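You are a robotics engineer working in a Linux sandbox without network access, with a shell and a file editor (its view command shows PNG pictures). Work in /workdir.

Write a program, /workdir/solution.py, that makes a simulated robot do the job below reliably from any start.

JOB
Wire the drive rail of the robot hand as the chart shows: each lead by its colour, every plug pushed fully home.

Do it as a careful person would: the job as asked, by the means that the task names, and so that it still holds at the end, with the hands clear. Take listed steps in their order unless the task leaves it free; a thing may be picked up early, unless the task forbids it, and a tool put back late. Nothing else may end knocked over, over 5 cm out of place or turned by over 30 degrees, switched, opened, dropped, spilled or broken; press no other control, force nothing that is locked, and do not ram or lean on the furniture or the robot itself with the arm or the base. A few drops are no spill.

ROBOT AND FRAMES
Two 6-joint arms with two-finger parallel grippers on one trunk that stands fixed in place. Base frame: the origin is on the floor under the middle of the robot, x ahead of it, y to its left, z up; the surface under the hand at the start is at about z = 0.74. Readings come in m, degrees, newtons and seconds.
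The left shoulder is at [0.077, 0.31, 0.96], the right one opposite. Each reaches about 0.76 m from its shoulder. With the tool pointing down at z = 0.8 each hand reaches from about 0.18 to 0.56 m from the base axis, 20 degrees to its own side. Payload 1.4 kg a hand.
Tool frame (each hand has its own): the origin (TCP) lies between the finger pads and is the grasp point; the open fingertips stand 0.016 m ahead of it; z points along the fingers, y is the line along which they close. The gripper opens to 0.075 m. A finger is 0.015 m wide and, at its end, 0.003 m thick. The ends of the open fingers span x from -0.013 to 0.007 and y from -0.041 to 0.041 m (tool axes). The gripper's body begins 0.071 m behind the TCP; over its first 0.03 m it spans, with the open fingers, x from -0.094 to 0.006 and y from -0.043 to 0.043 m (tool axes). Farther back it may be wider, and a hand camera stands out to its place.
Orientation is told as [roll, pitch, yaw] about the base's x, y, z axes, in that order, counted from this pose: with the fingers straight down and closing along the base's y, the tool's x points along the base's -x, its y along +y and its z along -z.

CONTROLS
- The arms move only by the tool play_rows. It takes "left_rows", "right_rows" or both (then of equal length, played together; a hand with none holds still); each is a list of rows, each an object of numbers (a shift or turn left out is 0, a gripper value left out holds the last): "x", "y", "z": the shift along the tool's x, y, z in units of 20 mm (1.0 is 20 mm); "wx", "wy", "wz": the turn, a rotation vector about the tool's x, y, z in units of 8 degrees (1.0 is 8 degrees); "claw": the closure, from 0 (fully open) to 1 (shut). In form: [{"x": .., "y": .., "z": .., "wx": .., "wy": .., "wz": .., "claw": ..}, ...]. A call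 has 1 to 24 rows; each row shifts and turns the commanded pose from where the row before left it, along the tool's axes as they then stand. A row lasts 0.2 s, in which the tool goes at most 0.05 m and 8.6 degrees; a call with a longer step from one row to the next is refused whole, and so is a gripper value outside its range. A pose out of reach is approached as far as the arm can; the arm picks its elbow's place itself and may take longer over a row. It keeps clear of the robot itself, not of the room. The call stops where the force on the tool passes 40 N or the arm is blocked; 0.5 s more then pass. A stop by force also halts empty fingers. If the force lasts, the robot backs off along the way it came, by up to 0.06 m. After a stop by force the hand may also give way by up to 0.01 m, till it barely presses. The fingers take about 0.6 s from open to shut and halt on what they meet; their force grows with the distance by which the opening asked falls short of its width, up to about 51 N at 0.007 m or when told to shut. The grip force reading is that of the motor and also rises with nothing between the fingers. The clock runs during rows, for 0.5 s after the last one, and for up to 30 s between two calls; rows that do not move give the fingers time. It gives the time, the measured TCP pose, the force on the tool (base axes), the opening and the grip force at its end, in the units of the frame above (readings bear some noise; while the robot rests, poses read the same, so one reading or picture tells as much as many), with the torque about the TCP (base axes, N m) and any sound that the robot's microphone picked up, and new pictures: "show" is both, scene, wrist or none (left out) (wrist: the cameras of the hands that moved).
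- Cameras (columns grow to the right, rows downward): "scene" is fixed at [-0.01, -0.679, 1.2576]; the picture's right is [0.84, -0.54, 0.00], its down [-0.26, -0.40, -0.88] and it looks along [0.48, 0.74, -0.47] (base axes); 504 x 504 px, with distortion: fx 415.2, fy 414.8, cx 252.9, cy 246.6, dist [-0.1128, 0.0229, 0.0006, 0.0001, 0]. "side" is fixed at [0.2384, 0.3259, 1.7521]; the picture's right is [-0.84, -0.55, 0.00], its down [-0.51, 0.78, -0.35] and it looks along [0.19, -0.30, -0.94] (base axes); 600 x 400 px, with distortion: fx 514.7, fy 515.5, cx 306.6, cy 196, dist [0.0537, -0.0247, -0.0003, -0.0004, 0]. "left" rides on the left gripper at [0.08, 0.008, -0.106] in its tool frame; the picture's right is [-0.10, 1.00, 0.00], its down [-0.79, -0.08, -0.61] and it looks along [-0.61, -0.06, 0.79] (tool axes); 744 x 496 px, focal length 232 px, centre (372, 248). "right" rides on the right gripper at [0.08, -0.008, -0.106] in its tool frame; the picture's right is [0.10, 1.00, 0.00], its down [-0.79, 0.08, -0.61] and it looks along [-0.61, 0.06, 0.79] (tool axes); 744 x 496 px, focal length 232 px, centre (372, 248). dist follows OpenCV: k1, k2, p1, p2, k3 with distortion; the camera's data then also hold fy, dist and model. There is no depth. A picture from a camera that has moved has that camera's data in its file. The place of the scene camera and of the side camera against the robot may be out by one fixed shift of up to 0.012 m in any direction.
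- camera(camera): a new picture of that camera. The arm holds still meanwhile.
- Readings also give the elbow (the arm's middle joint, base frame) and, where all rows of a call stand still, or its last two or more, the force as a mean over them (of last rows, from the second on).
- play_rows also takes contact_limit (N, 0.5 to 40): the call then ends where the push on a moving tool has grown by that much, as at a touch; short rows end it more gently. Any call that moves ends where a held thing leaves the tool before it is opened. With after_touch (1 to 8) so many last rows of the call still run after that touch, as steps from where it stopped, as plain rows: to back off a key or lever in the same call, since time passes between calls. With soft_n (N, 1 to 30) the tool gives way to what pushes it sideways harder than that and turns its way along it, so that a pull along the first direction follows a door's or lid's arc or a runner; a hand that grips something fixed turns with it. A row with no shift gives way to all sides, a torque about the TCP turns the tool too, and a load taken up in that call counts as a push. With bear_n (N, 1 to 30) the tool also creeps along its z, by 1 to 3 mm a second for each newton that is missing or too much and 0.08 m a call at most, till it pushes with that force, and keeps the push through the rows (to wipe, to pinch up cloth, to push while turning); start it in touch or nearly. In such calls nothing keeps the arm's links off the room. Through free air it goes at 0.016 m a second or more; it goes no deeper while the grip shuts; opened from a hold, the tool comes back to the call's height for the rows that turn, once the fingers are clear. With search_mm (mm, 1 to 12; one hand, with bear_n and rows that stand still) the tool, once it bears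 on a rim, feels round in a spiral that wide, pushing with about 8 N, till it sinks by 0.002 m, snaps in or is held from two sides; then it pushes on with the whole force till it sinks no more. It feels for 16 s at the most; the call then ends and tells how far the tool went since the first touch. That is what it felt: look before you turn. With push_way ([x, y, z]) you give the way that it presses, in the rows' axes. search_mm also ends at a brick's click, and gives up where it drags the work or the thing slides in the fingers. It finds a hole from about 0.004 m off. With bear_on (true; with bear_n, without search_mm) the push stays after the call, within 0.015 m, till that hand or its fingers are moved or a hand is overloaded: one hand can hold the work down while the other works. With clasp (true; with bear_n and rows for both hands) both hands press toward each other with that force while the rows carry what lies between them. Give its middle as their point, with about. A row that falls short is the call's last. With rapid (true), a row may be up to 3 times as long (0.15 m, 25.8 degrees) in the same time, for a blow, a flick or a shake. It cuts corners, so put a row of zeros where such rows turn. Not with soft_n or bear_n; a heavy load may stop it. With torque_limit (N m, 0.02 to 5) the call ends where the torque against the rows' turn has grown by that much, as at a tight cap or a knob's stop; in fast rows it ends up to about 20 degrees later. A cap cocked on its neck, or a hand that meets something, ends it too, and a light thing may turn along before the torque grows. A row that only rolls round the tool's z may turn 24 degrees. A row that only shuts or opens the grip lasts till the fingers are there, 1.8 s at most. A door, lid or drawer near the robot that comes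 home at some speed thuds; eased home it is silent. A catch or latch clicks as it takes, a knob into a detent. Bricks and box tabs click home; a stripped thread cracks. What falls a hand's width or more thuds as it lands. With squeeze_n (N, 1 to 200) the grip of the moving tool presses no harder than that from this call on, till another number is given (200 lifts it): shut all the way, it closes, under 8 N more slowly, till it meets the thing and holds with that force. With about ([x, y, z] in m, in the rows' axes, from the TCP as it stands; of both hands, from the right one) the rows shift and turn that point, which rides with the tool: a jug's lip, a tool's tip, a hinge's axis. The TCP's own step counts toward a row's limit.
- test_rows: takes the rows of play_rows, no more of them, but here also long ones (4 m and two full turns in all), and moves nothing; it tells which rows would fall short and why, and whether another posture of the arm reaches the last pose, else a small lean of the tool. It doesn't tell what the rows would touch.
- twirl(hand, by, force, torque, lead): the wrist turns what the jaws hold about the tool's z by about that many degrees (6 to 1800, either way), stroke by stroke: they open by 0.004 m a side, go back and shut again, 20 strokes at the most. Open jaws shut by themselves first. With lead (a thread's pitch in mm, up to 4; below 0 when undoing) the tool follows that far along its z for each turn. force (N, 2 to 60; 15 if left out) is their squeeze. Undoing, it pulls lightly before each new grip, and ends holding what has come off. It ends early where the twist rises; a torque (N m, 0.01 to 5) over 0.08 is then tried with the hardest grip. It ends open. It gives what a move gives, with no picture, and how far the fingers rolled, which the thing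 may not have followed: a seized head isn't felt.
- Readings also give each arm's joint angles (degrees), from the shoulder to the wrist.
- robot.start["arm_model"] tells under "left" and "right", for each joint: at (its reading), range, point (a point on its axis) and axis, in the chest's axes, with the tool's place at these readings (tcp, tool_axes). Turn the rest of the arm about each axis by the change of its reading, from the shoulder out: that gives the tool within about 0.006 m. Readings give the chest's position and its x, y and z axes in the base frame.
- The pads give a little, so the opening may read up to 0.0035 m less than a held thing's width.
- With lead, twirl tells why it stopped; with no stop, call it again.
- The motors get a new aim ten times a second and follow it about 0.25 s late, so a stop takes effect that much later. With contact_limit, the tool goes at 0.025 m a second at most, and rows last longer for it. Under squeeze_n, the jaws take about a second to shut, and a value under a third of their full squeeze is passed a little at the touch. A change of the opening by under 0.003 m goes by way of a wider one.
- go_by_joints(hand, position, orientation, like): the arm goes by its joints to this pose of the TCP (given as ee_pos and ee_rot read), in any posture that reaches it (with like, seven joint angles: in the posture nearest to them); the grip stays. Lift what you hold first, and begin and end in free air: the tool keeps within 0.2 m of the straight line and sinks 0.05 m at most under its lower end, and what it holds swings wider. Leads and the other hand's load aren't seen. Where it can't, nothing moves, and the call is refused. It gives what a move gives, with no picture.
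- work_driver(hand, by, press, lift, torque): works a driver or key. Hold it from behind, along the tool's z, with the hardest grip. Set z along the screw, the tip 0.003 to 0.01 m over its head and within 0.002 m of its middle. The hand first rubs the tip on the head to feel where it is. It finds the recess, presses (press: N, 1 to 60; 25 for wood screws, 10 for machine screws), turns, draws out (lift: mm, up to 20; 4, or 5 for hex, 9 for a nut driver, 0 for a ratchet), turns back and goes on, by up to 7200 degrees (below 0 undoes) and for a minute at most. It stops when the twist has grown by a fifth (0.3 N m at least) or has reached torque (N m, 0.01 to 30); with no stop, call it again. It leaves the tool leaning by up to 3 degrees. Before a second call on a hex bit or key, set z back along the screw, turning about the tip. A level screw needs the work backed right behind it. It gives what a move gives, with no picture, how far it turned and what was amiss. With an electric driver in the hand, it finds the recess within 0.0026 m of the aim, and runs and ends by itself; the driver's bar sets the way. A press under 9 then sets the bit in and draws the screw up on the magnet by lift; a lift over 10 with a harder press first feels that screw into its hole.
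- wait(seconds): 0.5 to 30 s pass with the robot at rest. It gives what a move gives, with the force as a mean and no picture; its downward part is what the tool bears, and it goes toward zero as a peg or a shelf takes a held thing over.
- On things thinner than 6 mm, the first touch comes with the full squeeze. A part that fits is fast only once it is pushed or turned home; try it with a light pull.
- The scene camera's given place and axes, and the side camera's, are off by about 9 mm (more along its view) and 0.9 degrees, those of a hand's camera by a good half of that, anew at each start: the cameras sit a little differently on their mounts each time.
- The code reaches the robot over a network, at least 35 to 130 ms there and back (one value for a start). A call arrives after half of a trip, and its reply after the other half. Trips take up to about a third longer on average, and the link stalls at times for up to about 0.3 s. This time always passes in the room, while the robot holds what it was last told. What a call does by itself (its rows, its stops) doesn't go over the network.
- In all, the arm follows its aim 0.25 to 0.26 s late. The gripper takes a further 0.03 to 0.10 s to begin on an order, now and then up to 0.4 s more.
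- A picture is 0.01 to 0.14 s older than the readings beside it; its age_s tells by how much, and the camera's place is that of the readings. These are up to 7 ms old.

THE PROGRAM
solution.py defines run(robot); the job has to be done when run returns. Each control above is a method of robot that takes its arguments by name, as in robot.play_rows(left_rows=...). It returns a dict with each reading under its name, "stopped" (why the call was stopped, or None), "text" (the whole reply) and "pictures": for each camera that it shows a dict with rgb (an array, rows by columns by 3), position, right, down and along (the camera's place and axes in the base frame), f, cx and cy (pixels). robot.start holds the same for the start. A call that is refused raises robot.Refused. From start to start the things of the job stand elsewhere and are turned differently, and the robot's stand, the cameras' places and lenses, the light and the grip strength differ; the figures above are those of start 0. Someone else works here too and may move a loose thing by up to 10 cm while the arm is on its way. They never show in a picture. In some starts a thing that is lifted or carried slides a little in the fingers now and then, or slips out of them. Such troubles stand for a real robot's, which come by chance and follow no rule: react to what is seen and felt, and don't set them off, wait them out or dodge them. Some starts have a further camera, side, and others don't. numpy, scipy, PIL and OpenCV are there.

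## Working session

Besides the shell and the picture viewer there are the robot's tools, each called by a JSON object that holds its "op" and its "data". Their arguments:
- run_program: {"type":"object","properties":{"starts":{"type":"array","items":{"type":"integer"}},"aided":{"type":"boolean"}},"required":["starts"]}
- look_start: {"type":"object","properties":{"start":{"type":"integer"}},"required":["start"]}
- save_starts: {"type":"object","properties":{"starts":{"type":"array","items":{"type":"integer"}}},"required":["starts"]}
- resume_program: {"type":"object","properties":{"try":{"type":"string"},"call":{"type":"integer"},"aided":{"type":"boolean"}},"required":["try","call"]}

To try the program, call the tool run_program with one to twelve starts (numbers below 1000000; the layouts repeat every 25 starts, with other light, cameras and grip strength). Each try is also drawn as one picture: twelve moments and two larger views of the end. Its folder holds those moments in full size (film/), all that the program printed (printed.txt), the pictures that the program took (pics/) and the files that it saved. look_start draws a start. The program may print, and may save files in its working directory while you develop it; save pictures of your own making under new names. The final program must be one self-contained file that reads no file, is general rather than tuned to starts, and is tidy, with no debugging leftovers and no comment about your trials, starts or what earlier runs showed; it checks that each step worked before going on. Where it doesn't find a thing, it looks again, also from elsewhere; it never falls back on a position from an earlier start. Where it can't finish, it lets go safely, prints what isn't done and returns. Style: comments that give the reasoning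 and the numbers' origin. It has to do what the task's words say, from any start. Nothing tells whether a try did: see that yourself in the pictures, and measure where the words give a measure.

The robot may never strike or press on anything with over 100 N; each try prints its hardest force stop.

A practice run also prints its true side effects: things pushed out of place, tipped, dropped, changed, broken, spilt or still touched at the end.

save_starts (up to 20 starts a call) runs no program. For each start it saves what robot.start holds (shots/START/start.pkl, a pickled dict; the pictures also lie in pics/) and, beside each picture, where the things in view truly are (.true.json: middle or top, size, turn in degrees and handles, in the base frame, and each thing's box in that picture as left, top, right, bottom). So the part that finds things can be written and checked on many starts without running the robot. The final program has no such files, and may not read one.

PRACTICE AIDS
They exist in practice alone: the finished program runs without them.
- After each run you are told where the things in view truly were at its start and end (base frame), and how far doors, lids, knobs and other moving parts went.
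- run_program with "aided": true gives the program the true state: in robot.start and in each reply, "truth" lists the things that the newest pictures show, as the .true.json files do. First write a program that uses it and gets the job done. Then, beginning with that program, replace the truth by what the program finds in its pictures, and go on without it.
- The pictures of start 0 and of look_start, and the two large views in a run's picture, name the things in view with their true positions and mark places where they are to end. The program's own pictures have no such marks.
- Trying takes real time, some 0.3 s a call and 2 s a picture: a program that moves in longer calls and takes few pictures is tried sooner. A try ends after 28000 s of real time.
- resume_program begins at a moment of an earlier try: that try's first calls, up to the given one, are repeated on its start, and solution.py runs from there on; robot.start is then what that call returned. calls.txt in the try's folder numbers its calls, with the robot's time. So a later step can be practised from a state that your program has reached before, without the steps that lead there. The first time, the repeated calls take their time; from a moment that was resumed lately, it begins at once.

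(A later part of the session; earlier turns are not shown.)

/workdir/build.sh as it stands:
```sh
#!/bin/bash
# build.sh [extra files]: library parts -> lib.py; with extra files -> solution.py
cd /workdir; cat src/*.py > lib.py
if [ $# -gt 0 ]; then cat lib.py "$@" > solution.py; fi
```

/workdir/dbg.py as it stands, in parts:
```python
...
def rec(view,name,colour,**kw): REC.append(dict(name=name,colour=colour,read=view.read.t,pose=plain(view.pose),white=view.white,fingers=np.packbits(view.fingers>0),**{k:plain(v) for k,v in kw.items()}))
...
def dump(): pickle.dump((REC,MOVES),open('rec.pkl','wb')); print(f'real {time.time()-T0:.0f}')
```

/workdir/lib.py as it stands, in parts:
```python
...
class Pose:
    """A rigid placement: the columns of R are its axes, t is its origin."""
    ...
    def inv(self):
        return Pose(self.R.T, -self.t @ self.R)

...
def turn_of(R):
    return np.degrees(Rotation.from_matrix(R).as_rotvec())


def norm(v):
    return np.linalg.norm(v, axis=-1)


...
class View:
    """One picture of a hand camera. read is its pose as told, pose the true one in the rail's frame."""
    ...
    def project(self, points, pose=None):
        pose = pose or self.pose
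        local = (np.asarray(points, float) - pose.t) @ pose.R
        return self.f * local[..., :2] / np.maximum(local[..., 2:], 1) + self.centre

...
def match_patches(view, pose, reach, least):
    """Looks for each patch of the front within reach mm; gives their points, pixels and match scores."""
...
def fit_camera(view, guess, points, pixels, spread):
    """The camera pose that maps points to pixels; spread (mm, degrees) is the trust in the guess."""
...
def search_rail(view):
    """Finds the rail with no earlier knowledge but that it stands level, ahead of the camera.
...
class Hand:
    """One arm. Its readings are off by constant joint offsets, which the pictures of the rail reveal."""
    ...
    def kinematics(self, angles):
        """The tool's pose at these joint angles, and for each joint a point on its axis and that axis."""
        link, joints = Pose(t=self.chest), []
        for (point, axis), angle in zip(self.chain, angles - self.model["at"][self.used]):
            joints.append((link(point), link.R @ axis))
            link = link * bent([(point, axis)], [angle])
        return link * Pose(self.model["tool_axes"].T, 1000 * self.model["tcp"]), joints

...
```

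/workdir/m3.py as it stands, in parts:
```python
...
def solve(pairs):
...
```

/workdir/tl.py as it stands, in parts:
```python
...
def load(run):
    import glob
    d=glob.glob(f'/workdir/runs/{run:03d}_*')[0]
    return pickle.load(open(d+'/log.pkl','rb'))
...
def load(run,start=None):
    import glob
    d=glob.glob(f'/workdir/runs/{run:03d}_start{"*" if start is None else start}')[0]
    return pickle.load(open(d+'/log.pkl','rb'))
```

View /workdir/v/a.png

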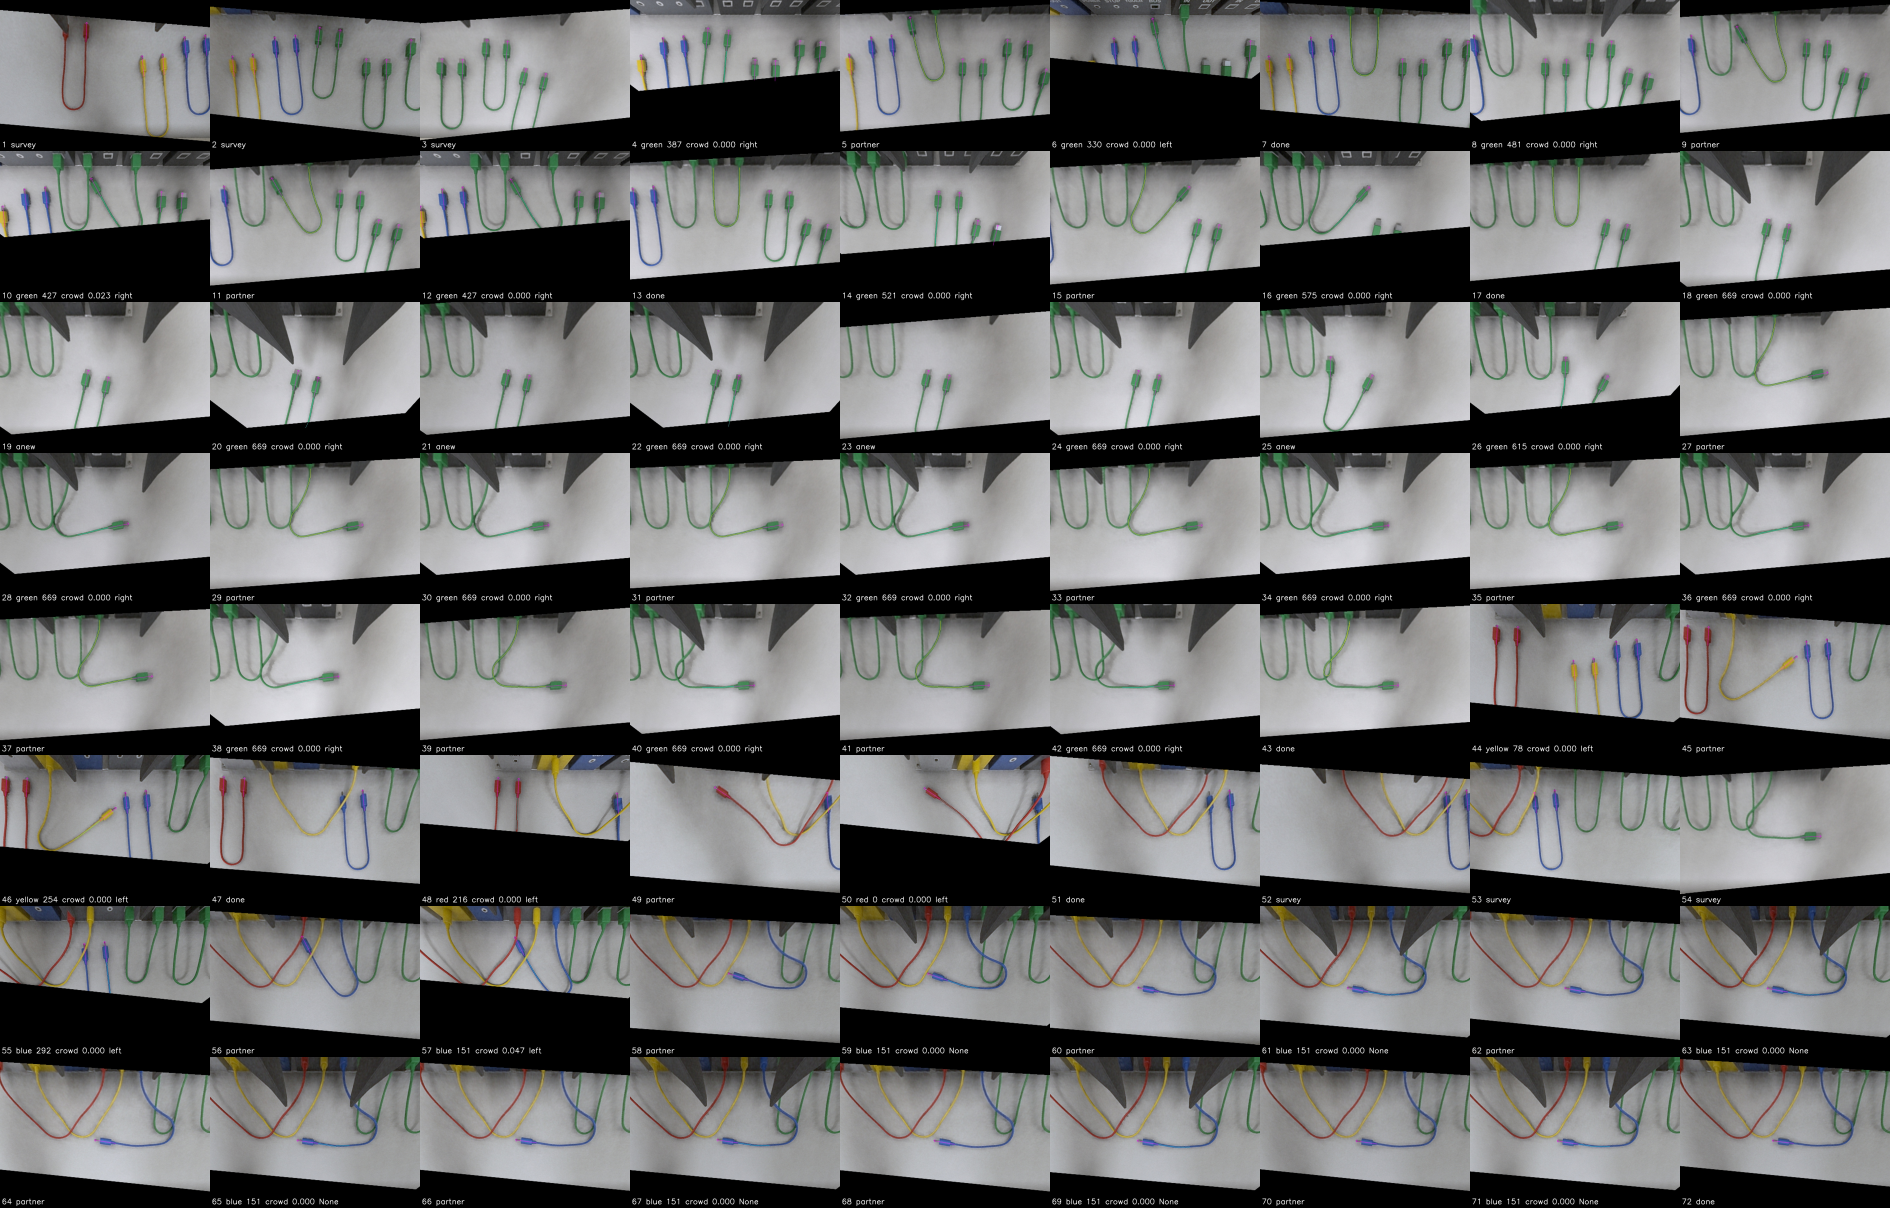

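```bash
cd /workdir && ls runs/012_start4/pics | wc -l; ls runs/012_start4/pics | head -8; ls runs/012_start4/pics | tail -4; cat runs/012_start4/pics/$(ls runs/012_start4/pics | grep json | sed -n 20p); echo; head -c 600 runs/012_start4/calls.txt; python - <<'E'
import pickle,numpy as np
np.set_printoptions(suppress=True,precision=3,linewidth=160)
s=pickle.load(open('shots/0/start.pkl','rb'))
for k,v in s['arm_model']['left'].items(): print(k,np.array(v).tolist())
R,M=pickle.load(open('runs/012_start4/rec.pkl','rb')); print(len(R),len(M)); print(R[5].keys())
r=pickle.load(open('runs/013_start4/reach.pkl','rb')); print(type(r),len(r)); 
import collections,re
print(r[0])
E
cat m24.py | head -30
```

```text
360
000_left.json
000_left.png
000_right.json
000_right.png
000_scene.json
000_scene.png
000_side.json
000_side.png
656_left.json
656_left.png
659_right.json
659_right.png
{"position": [0.3466, -0.0148, 0.9684], "right": [-0.1177, 0.993, 0.0042], "down": [0.7173, 0.0821, 0.6918], "along": [0.6868, 0.0843, -0.722], "f": 231.6, "cx": 372.0, "cy": 248.0, "age_s": 0.045}
1 2.0 s play_rows
2 13.6 s play_rows
3 16.0 s play_rows
4 18.6 s play_rows
5 21.2 s play_rows
6 23.9 s play_rows
7 26.8 s play_rows
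8 29.0 s play_rows
9 29.1 s camera
10 33.3 s play_rows
11 33.4 s camera
12 37.8 s play_rows
13 39.6 s play_rows
14 39.7 s camera
15 46.6 s play_rows
16 46.7 s camera
17 50.5 s play_rows
18 50.6 s camera
19 52.0 s play_rows
20 53.2 s play_rows
21 54.1 s play_rows
22 54.2 s camera
23 56.0 s play_rows
24 57.0 s play_rows
25 58.2 s play_rows
26 58.2 s camera
27 59.4 s play_rows
28 60.4 s play_rows
29 61.2 s play_rows
30 64.2 s play_rows
31 66.4 s play_rows
32 68.2 s pat [-30.05, 4.5, 0.0, 97.14, 78.16, 90.33, -29.82]
range [[-148.0, 173.0], [-88.0, 118.0], [0.0, 0.0], [2.0, 175.0], [-88.0, 88.0], [2.0, 178.0], [-118.0, 118.0]]
point [[0.06, 0.3, -0.0409], [0.0773, 0.31, 0.0], [0.0773, 0.31, 0.0], [0.0952, 0.3204, 0.2632], [0.3134, 0.4466, 0.2725], [0.3478, 0.4665, 0.1987], [0.3137, 0.447, 0.1632]]
axis [[0.0, 0.0, -1.0], [-0.5008, 0.8656, 0.0], [0.0, 0.0, 0.0], [-0.5008, 0.8656, 0.0], [-0.5008, 0.8656, 0.0], [0.8656, 0.5008, 0.0036], [-0.0003, -0.0067, 1.0]]
slides [False, False, False, False, False, False, False]
tcp [0.2697, 0.4477, 0.0322]
tool_axes [[-1.0, -0.0041, -0.0003], [-0.0041, 1.0, 0.0067], [0.0003, 0.0067, -1.0]]
152 434
dict_keys(['name', 'colour', 'read', 'pose', 'white', 'fingers', 'side', 'plug', 'tool', 'lens', 'width', 'share', 'heel', 'covered', 'held'])
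<class 'tuple'> 2
[(array([[-0.519,  0.773,  0.364],
       [ 0.633,  0.634, -0.444],
       [-0.574,  0.   , -0.819]]), array([ 252.292, -509.753,  820.   ]), "right hand would fall short: row 1 (row 1: the arm would meet the robot's body; short by 0.012 m and 2.0 degrees; no clear posture reaches the last pose from here; it does with the tool turned by [-8.0, 10.0, -9.0] degrees about the base axes)", np.True_), (array([[ 0.014, -1.   ,  0.   ],
       [-1.   , -0.014,  0.   ],
       [ 0.   ,  0.   , -1.   ]]), array([421.991, -67.712, 870.   ]), 'every row is in reach', np.True_), (array([[ 0.082, -0.995, -0.057],
       [-0.815, -0.1  ,  0.571],
       [-0.574,  0.   , -0.819]]), array([ 484.756, -518.302,  820.   ]), 'right hand would fall short: row 1 (row 1: joint 6 at its end (1 is at the shoulder); short by 0.037 m and 12.0 degrees; no clear posture reaches the last pose from here; it does with the tool turned by [-19.0, -19.0, -12.0] degrees about the base axes)', False), (array([[ 0.205,  0.976, -0.075],
       [ 0.917, -0.218, -0.334],
       [-0.342,  0.   , -0.94 ]]), array([ 458.897, -411.094,  870.   ]), 'every row is in reach', np.True_), (array([[-0.987, -0.159,  0.   ],
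       [-0.159,  0.987,  0.   ],
       [ 0.   ,  0.   , -1.   ]]), array([ 329.914, -257.934,  870.   ]), 'every row is in reach', np.True_), (array([[-0.12 ,  0.992,  0.044],
       [ 0.932,  0.128, -0.339],
       [-0.342,  0.   , -0.94 ]]), array([ 441.187, -118.743,  759.   ]), 'every row is in reach', np.True_), (array([[-0.848,  0.432,  0.308],
       [ 0.406,  0.902, -0.148],
       [-0.342,  0.   , -0.94 ]]), array([539.163,  88.118, 820.   ]), "right hand would fall short: row 1 (row 1: the arm can't take that pose from this posture; short by 0.081 m and 5.0 degrees; no clear posture reaches the last pose from here; it does with the tool turned by [25.0, -12.0, 10.0] degrees about the base axes)", False), (array([[-0.787, -0.546,  0.287],
       [-0.513,  0.838,  0.187],
       [-0.342,  0.   , -0.94 ]]), array([ 446.534, -278.869,  870.   ]), 'every row is in reach', np.True_), (array([[-0.54 , -0.752,  0.378],
       [-0.616,  0.66 ,  0.431],
       [-0.574,  0.   , -0.819]]), array([ 397.606, -327.65 ,  759.   ]), 'every row is in reach', np.True_), (array([[-0.071, -0.997,  0.026],
       [-0.937,  0.075,  0.341],
       [-0.342,  0.   , -0.94 ]]), array([ 520.213, -298.167,  820.   ]), 'every row is in reach', np.True_), (array([[-0.635,  0.632,  0.445],
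       [ 0.518,  0.775, -0.362],
       [-0.574,  0.   , -0.819]]), array([ 418.29 , -310.495,  820.   ]), 'every row is in reach', np.True_), (array([[-0.059, -0.997,  0.041],
       [-0.817,  0.072,  0.572],
       [-0.574,  0.   , -0.819]]), array([ 308.147, -133.624,  820.   ]), 'every row is in reach', np.True_), (array([[-0.289, -0.957,  0.   ],
       [-0.957,  0.289,  0.   ],
       [ 0.   ,  0.   , -1.   ]]), array([ 476.129, -371.591,  759.   ]), 'every row is in reach', np.True_), (array([[ 0.101,  0.992, -0.071],
       [ 0.813, -0.124, -0.569],
       [-0.574,  0.   , -0.819]]), array([ 340.835, -426.827,  870.   ]), 'every row is in reach', np.True_), (array([[-0.344, -0.908,  0.241],
       [-0.744,  0.42 ,  0.521],
       [-0.574,  0.   , -0.819]]), array([ 309.193, -487.747,  820.   ]), 'every row is in reach', np.False_), (array([[-0.329,  0.916,  0.23 ],
       [ 0.75 ,  0.402, -0.525],
       [-0.574,  0.   , -0.819]]), array([ 267.226, -160.194,  820.   ]), 'every row is in reach', np.False_), (array([[-0.647, -0.613,  0.453],
       [-0.503,  0.79 ,  0.352],
       [-0.574,  0.   , -0.819]]), array([299.855,  64.11 , 759.   ]), 'every row is in reach', np.True_), (array([[-0.056,  0.998,  0.   ],
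       [ 0.998,  0.056,  0.   ],
       [ 0.   ,  0.   , -1.   ]]), array([428.732,  54.836, 820.   ]), 'right hand would fall short: row 1 (row 1: joint 6 at its end (1 is at the shoulder); short by 0.025 m and 7.0 degrees; no clear posture reaches the last pose from here; it does with the tool turned by [20.0, 22.0, 0.0] degrees about the base axes)', np.False_), (array([[ 0.163, -0.985, -0.059],
       [-0.925, -0.174,  0.337],
       [-0.342,  0.   , -0.94 ]]), array([ 389.969, -256.358,  820.   ]), 'every row is in reach', np.True_), (array([[ 0.266, -0.946, -0.186],
       [-0.775, -0.324,  0.543],
       [-0.574,  0.   , -0.819]]), array([ 524.683, -234.772,  820.   ]), 'every row is in reach', np.True_), (array([[-0.819,  0.01 ,  0.574],
       [ 0.008,  1.   , -0.006],
       [-0.574,  0.   , -0.819]]), array([398.794, -32.813, 870.   ]), 'every row is in reach', np.True_), (array([[-0.621, -0.784,  0.   ],
       [-0.784,  0.621,  0.   ],
       [ 0.   ,  0.   , -1.   ]]), array([453.343,  57.877, 820.   ]), "right hand would fall short: row 1 (row 1: the arm can't take that pose from this posture; short by 0.049 m and 9.0 degrees; no clear posture reaches the last pose from here; it does with the tool turned by [12.0, -9.0, 0.0] degrees about the base axes)", False), (array([[-0.638, -0.77 ,  0.   ],
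       [-0.77 ,  0.638,  0.   ],
       [ 0.   ,  0.   , -1.   ]]), array([518.227,  80.114, 759.   ]), "right hand would fall short: row 1 (row 1: the arm can't take that pose from this posture; short by 0.105 m and 15.0 degrees; no clear posture reaches the last pose from here)", False), (array([[-0.142, -0.985,  0.1  ],
       [-0.807,  0.174,  0.565],
       [-0.574,  0.   , -0.819]]), array([534.359,  73.47 , 759.   ]), 'every row is in reach', np.True_), (array([[ 0.227, -0.97 , -0.083],
       [-0.912, -0.242,  0.332],
       [-0.342,  0.   , -0.94 ]]), array([506.981, -10.128, 759.   ]), 'every row is in reach', np.True_), (array([[-0.517,  0.856,  0.   ],
       [ 0.856,  0.517,  0.   ],
       [ 0.   ,  0.   , -1.   ]]), array([480.564,  52.589, 820.   ]), 'right hand would fall short: row 1 (row 1: joint 4 at its end (1 is at the shoulder); short by 0.021 m and 4.0 degrees; no clear posture reaches the last pose from here; it does with the tool turned by [15.0, -4.0, 0.0] degrees about the base axes)', False), (array([[-0.81 , -0.149,  0.567],
       [-0.122,  0.989,  0.085],
       [-0.574,  0.   , -0.819]]), array([372.826,  57.231, 759.   ]), 'every row is in reach', np.True_), (array([[-0.515, -0.778,  0.361],
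       [-0.637,  0.629,  0.446],
       [-0.574,  0.   , -0.819]]), array([ 424.312, -502.413,  759.   ]), 'every row is in reach', np.True_), (array([[ 0.232,  0.959, -0.163],
       [ 0.785, -0.284, -0.55 ],
       [-0.574,  0.   , -0.819]]), array([ 467.385, -202.09 ,  870.   ]), 'right hand would fall short: row 1 (row 1: joint 6 at its end (1 is at the shoulder); short by 0.01 m and 12.0 degrees; no clear posture reaches the last pose from here; it does with the tool turned by [29.0, -9.0, 0.0] degrees about the base axes)', np.False_), (array([[ 0.078,  0.995, -0.055],
       [ 0.815, -0.095, -0.571],
       [-0.574,  0.   , -0.819]]), array([ 492.395, -478.652,  870.   ]), 'every row is in reach', np.True_), (array([[-0.79 ,  0.264,  0.553],
       [ 0.217,  0.964, -0.152],
       [-0.574,  0.   , -0.819]]), array([ 529.819, -171.416,  820.   ]), 'every row is in reach', np.True_), (array([[-0.448,  0.837,  0.314],
       [ 0.686,  0.547, -0.48 ],
       [-0.574,  0.   , -0.819]]), array([ 506.435, -379.961,  759.   ]), 'every row is in reach', np.True_), (array([[-0.688,  0.726,  0.   ],
       [ 0.726,  0.688,  0.   ],
       [ 0.   ,  0.   , -1.   ]]), array([ 415.837, -176.464,  759.   ]), 'every row is in reach', np.True_), (array([[-0.797, -0.23 ,  0.558],
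       [-0.189,  0.973,  0.132],
       [-0.574,  0.   , -0.819]]), array([ 326.526, -264.004,  870.   ]), 'every row is in reach', np.True_), (array([[-0.831, -0.467,  0.302],
       [-0.439,  0.884,  0.16 ],
       [-0.342,  0.   , -0.94 ]]), array([ 527.723, -290.969,  870.   ]), 'every row is in reach', np.True_), (array([[-0.936, -0.353,  0.   ],
       [-0.353,  0.936,  0.   ],
       [ 0.   ,  0.   , -1.   ]]), array([ 494.487, -429.806,  820.   ]), 'every row is in reach', np.True_), (array([[ 0.003, -1.   , -0.002],
       [-0.819, -0.003,  0.574],
       [-0.574,  0.   , -0.819]]), array([252.92 ,  -9.922, 820.   ]), 'every row is in reach', np.True_), (array([[-0.246, -0.954,  0.172],
       [-0.781,  0.3  ,  0.547],
       [-0.574,  0.   , -0.819]]), array([ 242.986, -293.671,  820.   ]), 'every row is in reach', np.True_), (array([[-0.833, -0.553,  0.   ],
       [-0.553,  0.833,  0.   ],
       [ 0.   ,  0.   , -1.   ]]), array([322.155, -84.356, 759.   ]), 'every row is in reach', np.True_), (array([[-0.113,  0.991,  0.079],
       [ 0.811,  0.137, -0.568],
       [-0.574,  0.   , -0.819]]), array([ 499.433, -483.132,  870.   ]), 'every row is in reach', np.True_), (array([[-0.906,  0.266,  0.33 ],
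       [ 0.25 ,  0.964, -0.091],
       [-0.342,  0.   , -0.94 ]]), array([386.655,  85.407, 820.   ]), 'right hand would fall short: row 1 (row 1: the arm would meet the other arm; short by 0.017 m and 1.0 degrees; no clear posture reaches the last pose from here; it does with the tool turned by [4.0, 14.0, 0.0] degrees about the base axes)', np.True_), (array([[-0.608,  0.67 ,  0.426],
       [ 0.549,  0.743, -0.384],
       [-0.574,  0.   , -0.819]]), array([320.951,  15.135, 870.   ]), 'right hand would fall short: row 1 (row 1: the arm would meet the other arm; short by 0.02 m and 3.0 degrees; no clear posture reaches the last pose from here; it does with the tool turned by [10.0, 11.0, 0.0] degrees about the base axes)', np.True_), (array([[-0.818, -0.041,  0.573],
       [-0.034,  0.999,  0.024],
       [-0.574,  0.   , -0.819]]), array([343.289,  96.849, 870.   ]), 'right hand would fall short: row 1 (row 1: the arm would meet the other arm; short by 0.066 m and 3.0 degrees; no clear posture reaches the last pose from here; it does with the tool turned by [17.0, 22.0, 12.0] degrees about the base axes)', np.True_), (array([[-0.283,  0.939,  0.198],
       [ 0.769,  0.345, -0.538],
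       [-0.574,  0.   , -0.819]]), array([504.029, -16.352, 759.   ]), 'right hand would fall short: row 1 (row 1: joint 4 at its end (1 is at the shoulder); short by 0.019 m and 5.0 degrees; no clear posture reaches the last pose from here; it does with the tool turned by [13.0, -5.0, 6.0] degrees about the base axes)', False), (array([[ 0.177, -0.982, -0.064],
       [-0.923, -0.188,  0.336],
       [-0.342,  0.   , -0.94 ]]), array([517.714, -56.086, 870.   ]), 'every row is in reach', np.True_), (array([[-0.462,  0.825,  0.324],
       [ 0.676,  0.565, -0.473],
       [-0.574,  0.   , -0.819]]), array([ 282.374, -104.562,  870.   ]), 'every row is in reach', np.True_), (array([[-0.288,  0.958,  0.   ],
       [ 0.958,  0.288,  0.   ],
       [ 0.   ,  0.   , -1.   ]]), array([358.667,  44.359, 870.   ]), 'every row is in reach', np.False_), (array([[-0.782, -0.296,  0.548],
       [-0.243,  0.955,  0.17 ],
       [-0.574,  0.   , -0.819]]), array([ 298.239, -193.866,  820.   ]), 'every row is in reach', np.True_), (array([[ 0.006,  1.   , -0.004],
       [ 0.819, -0.008, -0.574],
       [-0.574,  0.   , -0.819]]), array([ 534.583, -165.735,  820.   ]), 'right hand would fall short: row 1 (row 1: joint 4 at its end (1 is at the shoulder); short by 0.008 m and 4.0 degrees; no clear posture reaches the last pose from here; it does with the tool turned by [15.0, 0.0, 0.0] degrees about the base axes)', False), (array([[-0.47 , -0.866,  0.171],
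       [-0.814,  0.5  ,  0.296],
       [-0.342,  0.   , -0.94 ]]), array([ 533.48 , -154.281,  759.   ]), 'every row is in reach', np.True_), (array([[-0.297,  0.932,  0.208],
       [ 0.763,  0.362, -0.535],
       [-0.574,  0.   , -0.819]]), array([ 441.758, -399.033,  759.   ]), 'every row is in reach', np.True_), (array([[-0.757, -0.383,  0.53 ],
       [-0.313,  0.924,  0.219],
       [-0.574,  0.   , -0.819]]), array([ 528.727, -475.196,  820.   ]), 'every row is in reach', np.True_), (array([[-0.485, -0.806,  0.34 ],
       [-0.66 ,  0.592,  0.462],
       [-0.574,  0.   , -0.819]]), array([ 293.168, -279.399,  820.   ]), 'every row is in reach', np.True_), (array([[-0.53 , -0.763,  0.371],
       [-0.625,  0.647,  0.437],
       [-0.574,  0.   , -0.819]]), array([ 266.33 , -275.043,  759.   ]), 'every row is in reach', np.True_), (array([[-0.815,  0.106,  0.57 ],
       [ 0.087,  0.994, -0.061],
       [-0.574,  0.   , -0.819]]), array([513.787, -45.131, 870.   ]), 'every row is in reach', np.True_), (array([[-0.114,  0.99 ,  0.08 ],
       [ 0.811,  0.14 , -0.568],
       [-0.574,  0.   , -0.819]]), array([ 262.069, -476.398,  870.   ]), 'every row is in reach', np.True_), (array([[-0.87 , -0.492,  0.   ],
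       [-0.492,  0.87 ,  0.   ],
       [ 0.   ,  0.   , -1.   ]]), array([ 388.972, -418.603,  870.   ]), 'every row is in reach', np.True_), (array([[-0.719,  0.643,  0.262],
       [ 0.604,  0.766, -0.22 ],
       [-0.342,  0.   , -0.94 ]]), array([ 453.264, -234.58 ,  870.   ]), 'every row is in reach', np.True_), (array([[-0.363, -0.897,  0.254],
       [-0.735,  0.443,  0.514],
       [-0.574,  0.   , -0.819]]), array([ 267.824, -161.17 ,  820.   ]), 'every row is in reach', np.True_), (array([[-0.355, -0.926,  0.129],
< truncated lines 175-929 >
... -0.026,  0.   ],
       [ 0.   ,  0.   , -1.   ]]), array([ 412.212, -451.552,  870.   ]), 'every row is in reach', np.True_), (array([[-0.357, -0.9  ,  0.25 ],
       [-0.737,  0.436,  0.516],
       [-0.574,  0.   , -0.819]]), array([353.769,  55.491, 759.   ]), 'every row is in reach', np.True_), (array([[ 0.242, -0.956, -0.169],
       [-0.783, -0.295,  0.548],
       [-0.574,  0.   , -0.819]]), array([ 436.668, -347.172,  820.   ]), 'right hand would fall short: row 1 (row 1: joint 6 at its end (1 is at the shoulder); short by 0.009 m and 8.0 degrees; no clear posture reaches the last pose from here; it does with the tool turned by [-8.0, -11.0, -6.0] degrees about the base axes)', np.False_), (array([[-0.332, -0.914,  0.233],
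       [-0.749,  0.406,  0.524],
       [-0.574,  0.   , -0.819]]), array([ 314.456, -336.955,  820.   ]), 'every row is in reach', np.True_), (array([[-0.708,  0.503,  0.496],
       [ 0.412,  0.865, -0.288],
       [-0.574,  0.   , -0.819]]), array([ 521.842, -118.757,  820.   ]), 'every row is in reach', np.True_), (array([[ 0.144, -0.99 ,  0.   ],
       [-0.99 , -0.144,  0.   ],
       [ 0.   ,  0.   , -1.   ]]), array([360.588, -94.556, 820.   ]), 'every row is in reach', np.True_), (array([[-0.233, -0.959,  0.163],
       [-0.785,  0.285,  0.55 ],
       [-0.574,  0.   , -0.819]]), array([ 338.444, -223.575,  759.   ]), 'every row is in reach', np.True_), (array([[-0.175,  0.977,  0.122],
       [ 0.8  ,  0.213, -0.56 ],
       [-0.574,  0.   , -0.819]]), array([ 484.311, -101.017,  759.   ]), 'every row is in reach', np.False_), (array([[-0.536, -0.844,  0.   ],
       [-0.844,  0.536,  0.   ],
       [ 0.   ,  0.   , -1.   ]]), array([428.044,  67.752, 759.   ]), "right hand would fall short: row 1 (row 1: the arm can't take that pose from this posture; short by 0.03 m and 5.0 degrees; no clear posture reaches the last pose from here; it does with the tool turned by [13.0, -8.0, 0.0] degrees about the base axes)", False), (array([[-0.898,  0.296,  0.327],
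       [ 0.278,  0.955, -0.101],
       [-0.342,  0.   , -0.94 ]]), array([ 273.342, -259.897,  870.   ]), 'every row is in reach', np.True_), (array([[-0.94 , -0.   ,  0.342],
       [-0.   ,  1.   ,  0.   ],
       [-0.342,  0.   , -0.94 ]]), array([ 314.782, -317.737,  820.   ]), 'every row is in reach', np.True_), (array([[-0.566, -0.824,  0.   ],
       [-0.824,  0.566,  0.   ],
       [ 0.   ,  0.   , -1.   ]]), array([323.804, -97.89 , 759.   ]), 'every row is in reach', np.True_), (array([[-0.242, -0.966,  0.088],
       [-0.908,  0.257,  0.331],
       [-0.342,  0.   , -0.94 ]]), array([ 311.474, -445.226,  759.   ]), 'every row is in reach', np.True_), (array([[-0.503,  0.864,  0.   ],
       [ 0.864,  0.503,  0.   ],
       [ 0.   ,  0.   , -1.   ]]), array([ 292.37 , -166.008,  870.   ]), 'every row is in reach', np.True_), (array([[-0.799, -0.223,  0.559],
       [-0.182,  0.975,  0.128],
       [-0.574,  0.   , -0.819]]), array([ 245.51 , -254.396,  759.   ]), "right hand would fall short: row 1 (row 1: the arm would meet the robot's body; short by 0.075 m and 8.0 degrees; no clear posture reaches the last pose from here)", np.False_), (array([[ 0.017,  1.   , -0.012],
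       [ 0.819, -0.021, -0.573],
       [-0.574,  0.   , -0.819]]), array([ 264.621, -156.033,  820.   ]), 'right hand would fall short: row 1 (row 1: joint 6 at its end (1 is at the shoulder); short by 0.032 m and 16.0 degrees; no clear posture reaches the last pose from here)', np.False_), (array([[-0.592, -0.777,  0.215],
       [-0.73 ,  0.63 ,  0.266],
       [-0.342,  0.   , -0.94 ]]), array([ 350.567, -357.048,  759.   ]), 'every row is in reach', np.True_), (array([[ 0.244,  0.966, -0.089],
       [ 0.907, -0.26 , -0.33 ],
       [-0.342,  0.   , -0.94 ]]), array([ 428.089, -508.923,  870.   ]), 'every row is in reach', np.True_), (array([[-0.616,  0.659,  0.431],
       [ 0.54 ,  0.752, -0.378],
       [-0.574,  0.   , -0.819]]), array([264.103, -34.422, 820.   ]), "right hand would fall short: row 1 (row 1: the arm would meet the robot's body; short by 0.007 m and 1.0 degrees; no clear posture reaches the last pose from here; it does with the tool turned by [-9.0, 8.0, -9.0] degrees about the base axes)", np.True_), (array([[ 0.049,  0.999, -0.018],
       [ 0.938, -0.052, -0.342],
       [-0.342,  0.   , -0.94 ]]), array([ 533.151, -451.34 ,  820.   ]), 'every row is in reach', np.True_), (array([[ 0.216,  0.973, -0.079],
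       [ 0.915, -0.23 , -0.333],
       [-0.342,  0.   , -0.94 ]]), array([ 361.746, -215.223,  820.   ]), 'right hand would fall short: row 1 (row 1: joint 6 at its end (1 is at the shoulder); short by 0.004 m and 4.0 degrees; no clear posture reaches the last pose from here; it does with the tool turned by [13.0, 7.0, -4.0] degrees about the base axes)', np.False_), (array([[-0.636, -0.63 ,  0.445],
       [-0.516,  0.776,  0.361],
       [-0.574,  0.   , -0.819]]), array([ 345.683, -405.733,  870.   ]), 'every row is in reach', np.True_), (array([[-0.648,  0.612,  0.454],
       [ 0.501,  0.791, -0.351],
       [-0.574,  0.   , -0.819]]), array([ 258.848, -410.938,  759.   ]), "right hand would fall short: row 1 (row 1: the arm would meet the robot's body; short by 0.083 m and 14.0 degrees; no clear posture reaches the last pose from here; it does with the tool turned by [-19.0, 15.0, -17.0] degrees about the base axes)", np.True_), (array([[-0.387,  0.911,  0.141],
       [ 0.856,  0.412, -0.312],
       [-0.342,  0.   , -0.94 ]]), array([ 352.176, -515.605,  820.   ]), 'every row is in reach', np.True_), (array([[-0.212, -0.966,  0.149],
       [-0.791,  0.259,  0.554],
       [-0.574,  0.   , -0.819]]), array([268.386, -95.567, 870.   ]), 'every row is in reach', np.True_), (array([[-0.269, -0.944,  0.188],
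       [-0.774,  0.329,  0.542],
       [-0.574,  0.   , -0.819]]), array([ 293.623, -408.335,  820.   ]), 'every row is in reach', np.True_), (array([[-0.409,  0.9  ,  0.149],
       [ 0.846,  0.436, -0.308],
       [-0.342,  0.   , -0.94 ]]), array([ 370.498, -416.321,  870.   ]), 'every row is in reach', np.True_), (array([[-0.652,  0.606,  0.456],
       [ 0.496,  0.795, -0.348],
       [-0.574,  0.   , -0.819]]), array([ 422.312, -191.94 ,  759.   ]), 'every row is in reach', np.True_), (array([[-0.379, -0.925,  0.   ],
       [-0.925,  0.379,  0.   ],
       [ 0.   ,  0.   , -1.   ]]), array([ 463.035, -336.037,  870.   ]), 'every row is in reach', np.True_), (array([[-0.927,  0.162,  0.337],
       [ 0.153,  0.987, -0.056],
       [-0.342,  0.   , -0.94 ]]), array([ 328.01 , -404.814,  759.   ]), 'every row is in reach', np.True_), (array([[-0.732,  0.448,  0.513],
       [ 0.367,  0.894, -0.257],
       [-0.574,  0.   , -0.819]]), array([340.862,  63.482, 759.   ]), 'every row is in reach', np.True_), (array([[-0.141, -0.989,  0.051],
       [-0.929,  0.15 ,  0.338],
       [-0.342,  0.   , -0.94 ]]), array([ 269.586, -495.738,  820.   ]), 'right hand would fall short: row 1 (row 1: joint 6 at its end (1 is at the shoulder); short by 0.024 m and 7.0 degrees; no clear posture reaches the last pose from here; it does with the tool turned by [-24.0, -16.0, -7.0] degrees about the base axes)', np.False_), (array([[-0.971,  0.238,  0.   ],
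       [ 0.238,  0.971,  0.   ],
       [ 0.   ,  0.   , -1.   ]]), array([ 405.201, -350.917,  870.   ]), 'every row is in reach', np.True_), (array([[-0.16 ,  0.987,  0.   ],
       [ 0.987,  0.16 ,  0.   ],
       [ 0.   ,  0.   , -1.   ]]), array([ 537.489, -179.217,  820.   ]), 'every row is in reach', np.True_), (array([[-0.219, -0.976,  0.   ],
       [-0.976,  0.219,  0.   ],
       [ 0.   ,  0.   , -1.   ]]), array([ 369.024, -126.178,  759.   ]), 'every row is in reach', np.True_), (array([[-0.865,  0.39 ,  0.315],
       [ 0.367,  0.921, -0.133],
       [-0.342,  0.   , -0.94 ]]), array([ 389.396, -211.703,  759.   ]), 'every row is in reach', np.True_), (array([[-0.819,  0.016,  0.574],
       [ 0.013,  1.   , -0.009],
       [-0.574,  0.   , -0.819]]), array([ 330.75 , -353.992,  870.   ]), 'every row is in reach', np.True_), (array([[-0.815,  0.106,  0.57 ],
       [ 0.087,  0.994, -0.061],
       [-0.574,  0.   , -0.819]]), array([ 319.288, -500.813,  759.   ]), 'every row is in reach', np.True_), (array([[-0.898, -0.296,  0.327],
       [-0.278,  0.955,  0.101],
       [-0.342,  0.   , -0.94 ]]), array([ 321.16 , -314.266,  759.   ]), 'every row is in reach', np.True_), (array([[-0.021,  1.   ,  0.008],
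       [ 0.939,  0.023, -0.342],
       [-0.342,  0.   , -0.94 ]]), array([ 294.118, -362.222,  759.   ]), 'every row is in reach', np.True_), (array([[-0.451,  0.877,  0.164],
       [ 0.824,  0.48 , -0.3  ],
       [-0.342,  0.   , -0.94 ]]), array([488.519, -59.154, 870.   ]), 'every row is in reach', np.True_), (array([[-0.562, -0.827,  0.   ],
       [-0.827,  0.562,  0.   ],
       [ 0.   ,  0.   , -1.   ]]), array([274.534,  62.827, 870.   ]), 'right hand would fall short: row 1 (row 1: the arm would meet the other arm; short by 0.065 m and 11.0 degrees; no clear posture reaches the last pose from here; it does with the tool turned by [17.0, 25.0, 0.0] degrees about the base axes)', np.True_), (array([[-0.918,  0.215,  0.334],
       [ 0.202,  0.977, -0.073],
       [-0.342,  0.   , -0.94 ]]), array([ 370.077, -500.808,  870.   ]), 'every row is in reach', np.True_), (array([[-0.556, -0.735,  0.389],
       [-0.602,  0.678,  0.421],
       [-0.574,  0.   , -0.819]]), array([273.158,  94.882, 759.   ]), 'every row is in reach', np.True_), (array([[ 0.253, -0.951, -0.177],
       [-0.779, -0.309,  0.545],
       [-0.574,  0.   , -0.819]]), array([ 328.862, -234.264,  759.   ]), 'every row is in reach', np.True_), (array([[-0.566,  0.723,  0.396],
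       [ 0.592,  0.691, -0.415],
       [-0.574,  0.   , -0.819]]), array([ 306.149, -488.647,  820.   ]), 'every row is in reach', np.True_), (array([[ 0.226, -0.971, -0.082],
       [-0.912, -0.24 ,  0.332],
       [-0.342,  0.   , -0.94 ]]), array([277.667,  13.095, 870.   ]), 'every row is in reach', np.True_), (array([[-0.469, -0.82 ,  0.329],
       [-0.671,  0.573,  0.47 ],
       [-0.574,  0.   , -0.819]]), array([ 356.342, -484.304,  870.   ]), 'every row is in reach', np.True_), (array([[ 0.19 , -0.979, -0.069],
       [-0.92 , -0.202,  0.335],
       [-0.342,  0.   , -0.94 ]]), array([ 437.627, -374.888,  870.   ]), 'every row is in reach', np.False_), (array([[-0.097,  0.993,  0.068],
       [ 0.813,  0.118, -0.57 ],
       [-0.574,  0.   , -0.819]]), array([ 455.364, -102.824,  820.   ]), 'right hand would fall short: row 1 (row 1: joint 6 at its end (1 is at the shoulder); short by 0.005 m and 3.0 degrees; no clear posture reaches the last pose from here; it does with the tool turned by [15.0, 2.0, 0.0] degrees about the base axes)', np.False_), (array([[ 0.292,  0.951, -0.106],
       [ 0.893, -0.311, -0.325],
       [-0.342,  0.   , -0.94 ]]), array([258.11 , -97.174, 820.   ]), 'right hand would fall short: row 1 (row 1: joint 6 at its end (1 is at the shoulder); short by 0.058 m and 29.0 degrees; no clear posture reaches the last pose from here)', np.False_), (array([[-0.785, -0.285,  0.55 ],
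       [-0.233,  0.959,  0.163],
       [-0.574,  0.   , -0.819]]), array([ 308.307, -108.858,  870.   ]), 'every row is in reach', np.True_), (array([[-0.829, -0.471,  0.302],
       [-0.442,  0.882,  0.161],
       [-0.342,  0.   , -0.94 ]]), array([ 411.695, -299.594,  759.   ]), 'every row is in reach', np.True_), (array([[-0.651, -0.759,  0.   ],
       [-0.759,  0.651,  0.   ],
       [ 0.   ,  0.   , -1.   ]]), array([ 294.298, -422.44 ,  759.   ]), 'every row is in reach', np.True_), (array([[-0.767, -0.578,  0.279],
       [-0.544,  0.816,  0.198],
       [-0.342,  0.   , -0.94 ]]), array([ 270.591, -357.381,  820.   ]), 'every row is in reach', np.True_), (array([[ 0.015, -1.   , -0.01 ],
       [-0.819, -0.018,  0.573],
       [-0.574,  0.   , -0.819]]), array([ 242.516, -302.373,  759.   ]), 'every row is in reach', np.False_), (array([[-0.992,  0.126,  0.   ],
       [ 0.126,  0.992,  0.   ],
       [ 0.   ,  0.   , -1.   ]]), array([512.051, -81.427, 759.   ]), "right hand would fall short: row 1 (row 1: the arm can't take that pose from this posture; short by 0.005 m and 0.0 degrees; no clear posture reaches the last pose from here; it does with the tool turned by [15.0, -2.0, 0.0] degrees about the base axes)", False), (array([[-0.294,  0.933,  0.206],
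       [ 0.764,  0.359, -0.535],
       [-0.574,  0.   , -0.819]]), array([ 451.504, -184.012,  820.   ]), 'every row is in reach', np.True_), (array([[ 0.165,  0.984, -0.06 ],
       [ 0.925, -0.176, -0.337],
       [-0.342,  0.   , -0.94 ]]), array([ 291.942, -321.679,  870.   ]), 'every row is in reach', np.True_), (array([[-0.965, -0.264,  0.   ],
       [-0.264,  0.965,  0.   ],
       [ 0.   ,  0.   , -1.   ]]), array([ 408.628, -183.392,  820.   ]), 'every row is in reach', np.True_), (array([[-0.778,  0.312,  0.545],
       [ 0.255,  0.95 , -0.179],
       [-0.574,  0.   , -0.819]]), array([ 323.644, -198.76 ,  820.   ]), 'every row is in reach', np.True_), (array([[-0.576, -0.818,  0.   ],
       [-0.818,  0.576,  0.   ],
       [ 0.   ,  0.   , -1.   ]]), array([ 525.881, -486.46 ,  759.   ]), 'every row is in reach', np.True_), (array([[-0.4  ,  0.873,  0.28 ],
       [ 0.715,  0.489, -0.5  ],
       [-0.574,  0.   , -0.819]]), array([ 340.923, -499.206,  870.   ]), 'every row is in reach', np.True_), (array([[-0.796, -0.236,  0.557],
       [-0.193,  0.972,  0.135],
       [-0.574,  0.   , -0.819]]), array([ 264.474, -320.636,  870.   ]), 'every row is in reach', np.True_)]
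from lib import *
import pickle,re,collections
exec(open('dbg.py').read().split('import time')[0])
out,ang0=pickle.load(open('runs/013_start4/reach.pkl','rb'))
class R: pass
r=R(); r.start=pickle.load(open('shots/4/start.pkl','rb')); h=Hand(r,'right')
def ik(aim):
    angles=ang0
    for _ in range(60):
        tool,joints=h.kinematics(angles); miss=np.r_[aim.t-tool.t,4*turn_of(aim.R@tool.R.T)]
        if norm(miss)<1: return angles
        slope=np.array([np.r_[np.radians(np.cross(a,tool.t-p)),4*a] for p,a in joints])
        angles=angles+np.clip(np.linalg.solve(slope@slope.T+.05*np.eye(6),slope@miss),-12,12)
C=collections.Counter(); rows=[]
for Rm,t,txt,mine in out:
    why=re.sub(r'[-\d.]+','N',txt.split(';')[0])[:110]; C[(why,bool(mine))]+=1
    P=Pose(Rm,t); q=ik(P)
    if mine and 'short' in txt: rows.append((t,tang(P),q,txt[35:130]))
for k,v in C.items(): print(v,k)
print([o[2] for o in out if 'short' not in o[2]][0])
for t,a,q,txt in sorted(rows,key=lambda r:r[0][1])[:60]: print(np.round(t),np.round(a[1:]),np.round(q),re.sub('row 1|the arm would|short by|and 0.0 deg.*','',txt)[:50])
print([np.round(j[0]) for j in h.kinematics(np.array([5.6,9.7,161.7,-24.8,100.7,15.1]))[1]])
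```

```bash
cd /workdir && cat > m25.py <<'E'
# dataset of sightings from a run
from lib import *
import pickle,glob,json,sys,os
from PIL import Image
np.set_printoptions(suppress=True,linewidth=200,precision=2)
run,st=sys.argv[1:3]; d=f'runs/{int(run):03d}_start{st}'
R,M=pickle.load(open(d+'/rec.pkl','rb'))
class X: pass
r=X(); r.start=pickle.load(open(f'shots/{int(st)%25}/start.pkl','rb')); H={s:Hand(r,s) for s in('left','right')}
def ik(h,aim,angles):
    for _ in range(60):
        tool,joints=h.kinematics(angles); miss=np.r_[aim.t-tool.t,4*turn_of(aim.R@tool.R.T)]
        if norm(miss)<.3: return angles
        slope=np.array([np.r_[np.radians(np.cross(a,tool.t-p)),4*a] for p,a in joints])
        angles=angles+np.clip(np.linalg.solve(slope@slope.T+.05*np.eye(6),slope@miss),-12,12)
recs={tuple(np.round(x['read'],1)):x for x in R}
out=[]; last={}
files=[f for f in sorted(glob.glob(d+'/pics/*.json')) if ('left' in f or 'right' in f) and '000_' not in f]
for f in files:
    side='left' if 'left' in f else 'right'; h=H[side]
    p=json.load(open(f)); p['rgb']=np.array(Image.open(f[:-5]+'.png').convert('RGB')); v=View(p)
    x=recs.get(tuple(np.round(v.read.t,1))); tool=v.read*h.mount.inv(); q=ik(h,tool,h.angles)
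    if x is not None: guess=Pose(*x['pose'][1:]); name=x['name']
    elif len(out)<12: guess,_=search_rail(v); name='cal'
    else: continue
    pts,pix,sc=match_patches(v,guess,7,.6)
    if len(pts)>=5:
        g2,_=fit_camera(v,guess,pts,pix,(6,1.5)); pts,pix,sc=match_patches(v,g2,2,.6)
    n=0
    if len(pts)>=5:
        pose,n=fit_camera(v,guess,pts,pix,(20,4)); ok=norm(v.project(pts,pose)-pix)<1
        pts,pix=pts[ok],pix[ok]
    else: pose=guess
    out.append(dict(f=os.path.basename(f),side=side,name=name,read=(v.read.R,v.read.t),q=q,pose=(pose.R,pose.t),used=(guess.R,guess.t),n=n,pts=pts,pix=pix,rec=x and {k:w for k,w in x.items() if k!='fingers'}))
pickle.dump(out,open(f'sight_{run}_{st}.pkl','wb')); print(len(out),sum(o['n']>=8 for o in out))
E
./build.sh; (python m25.py 12 4 & python m25.py 12 0; wait)
```

```text
123 121
164 147
```

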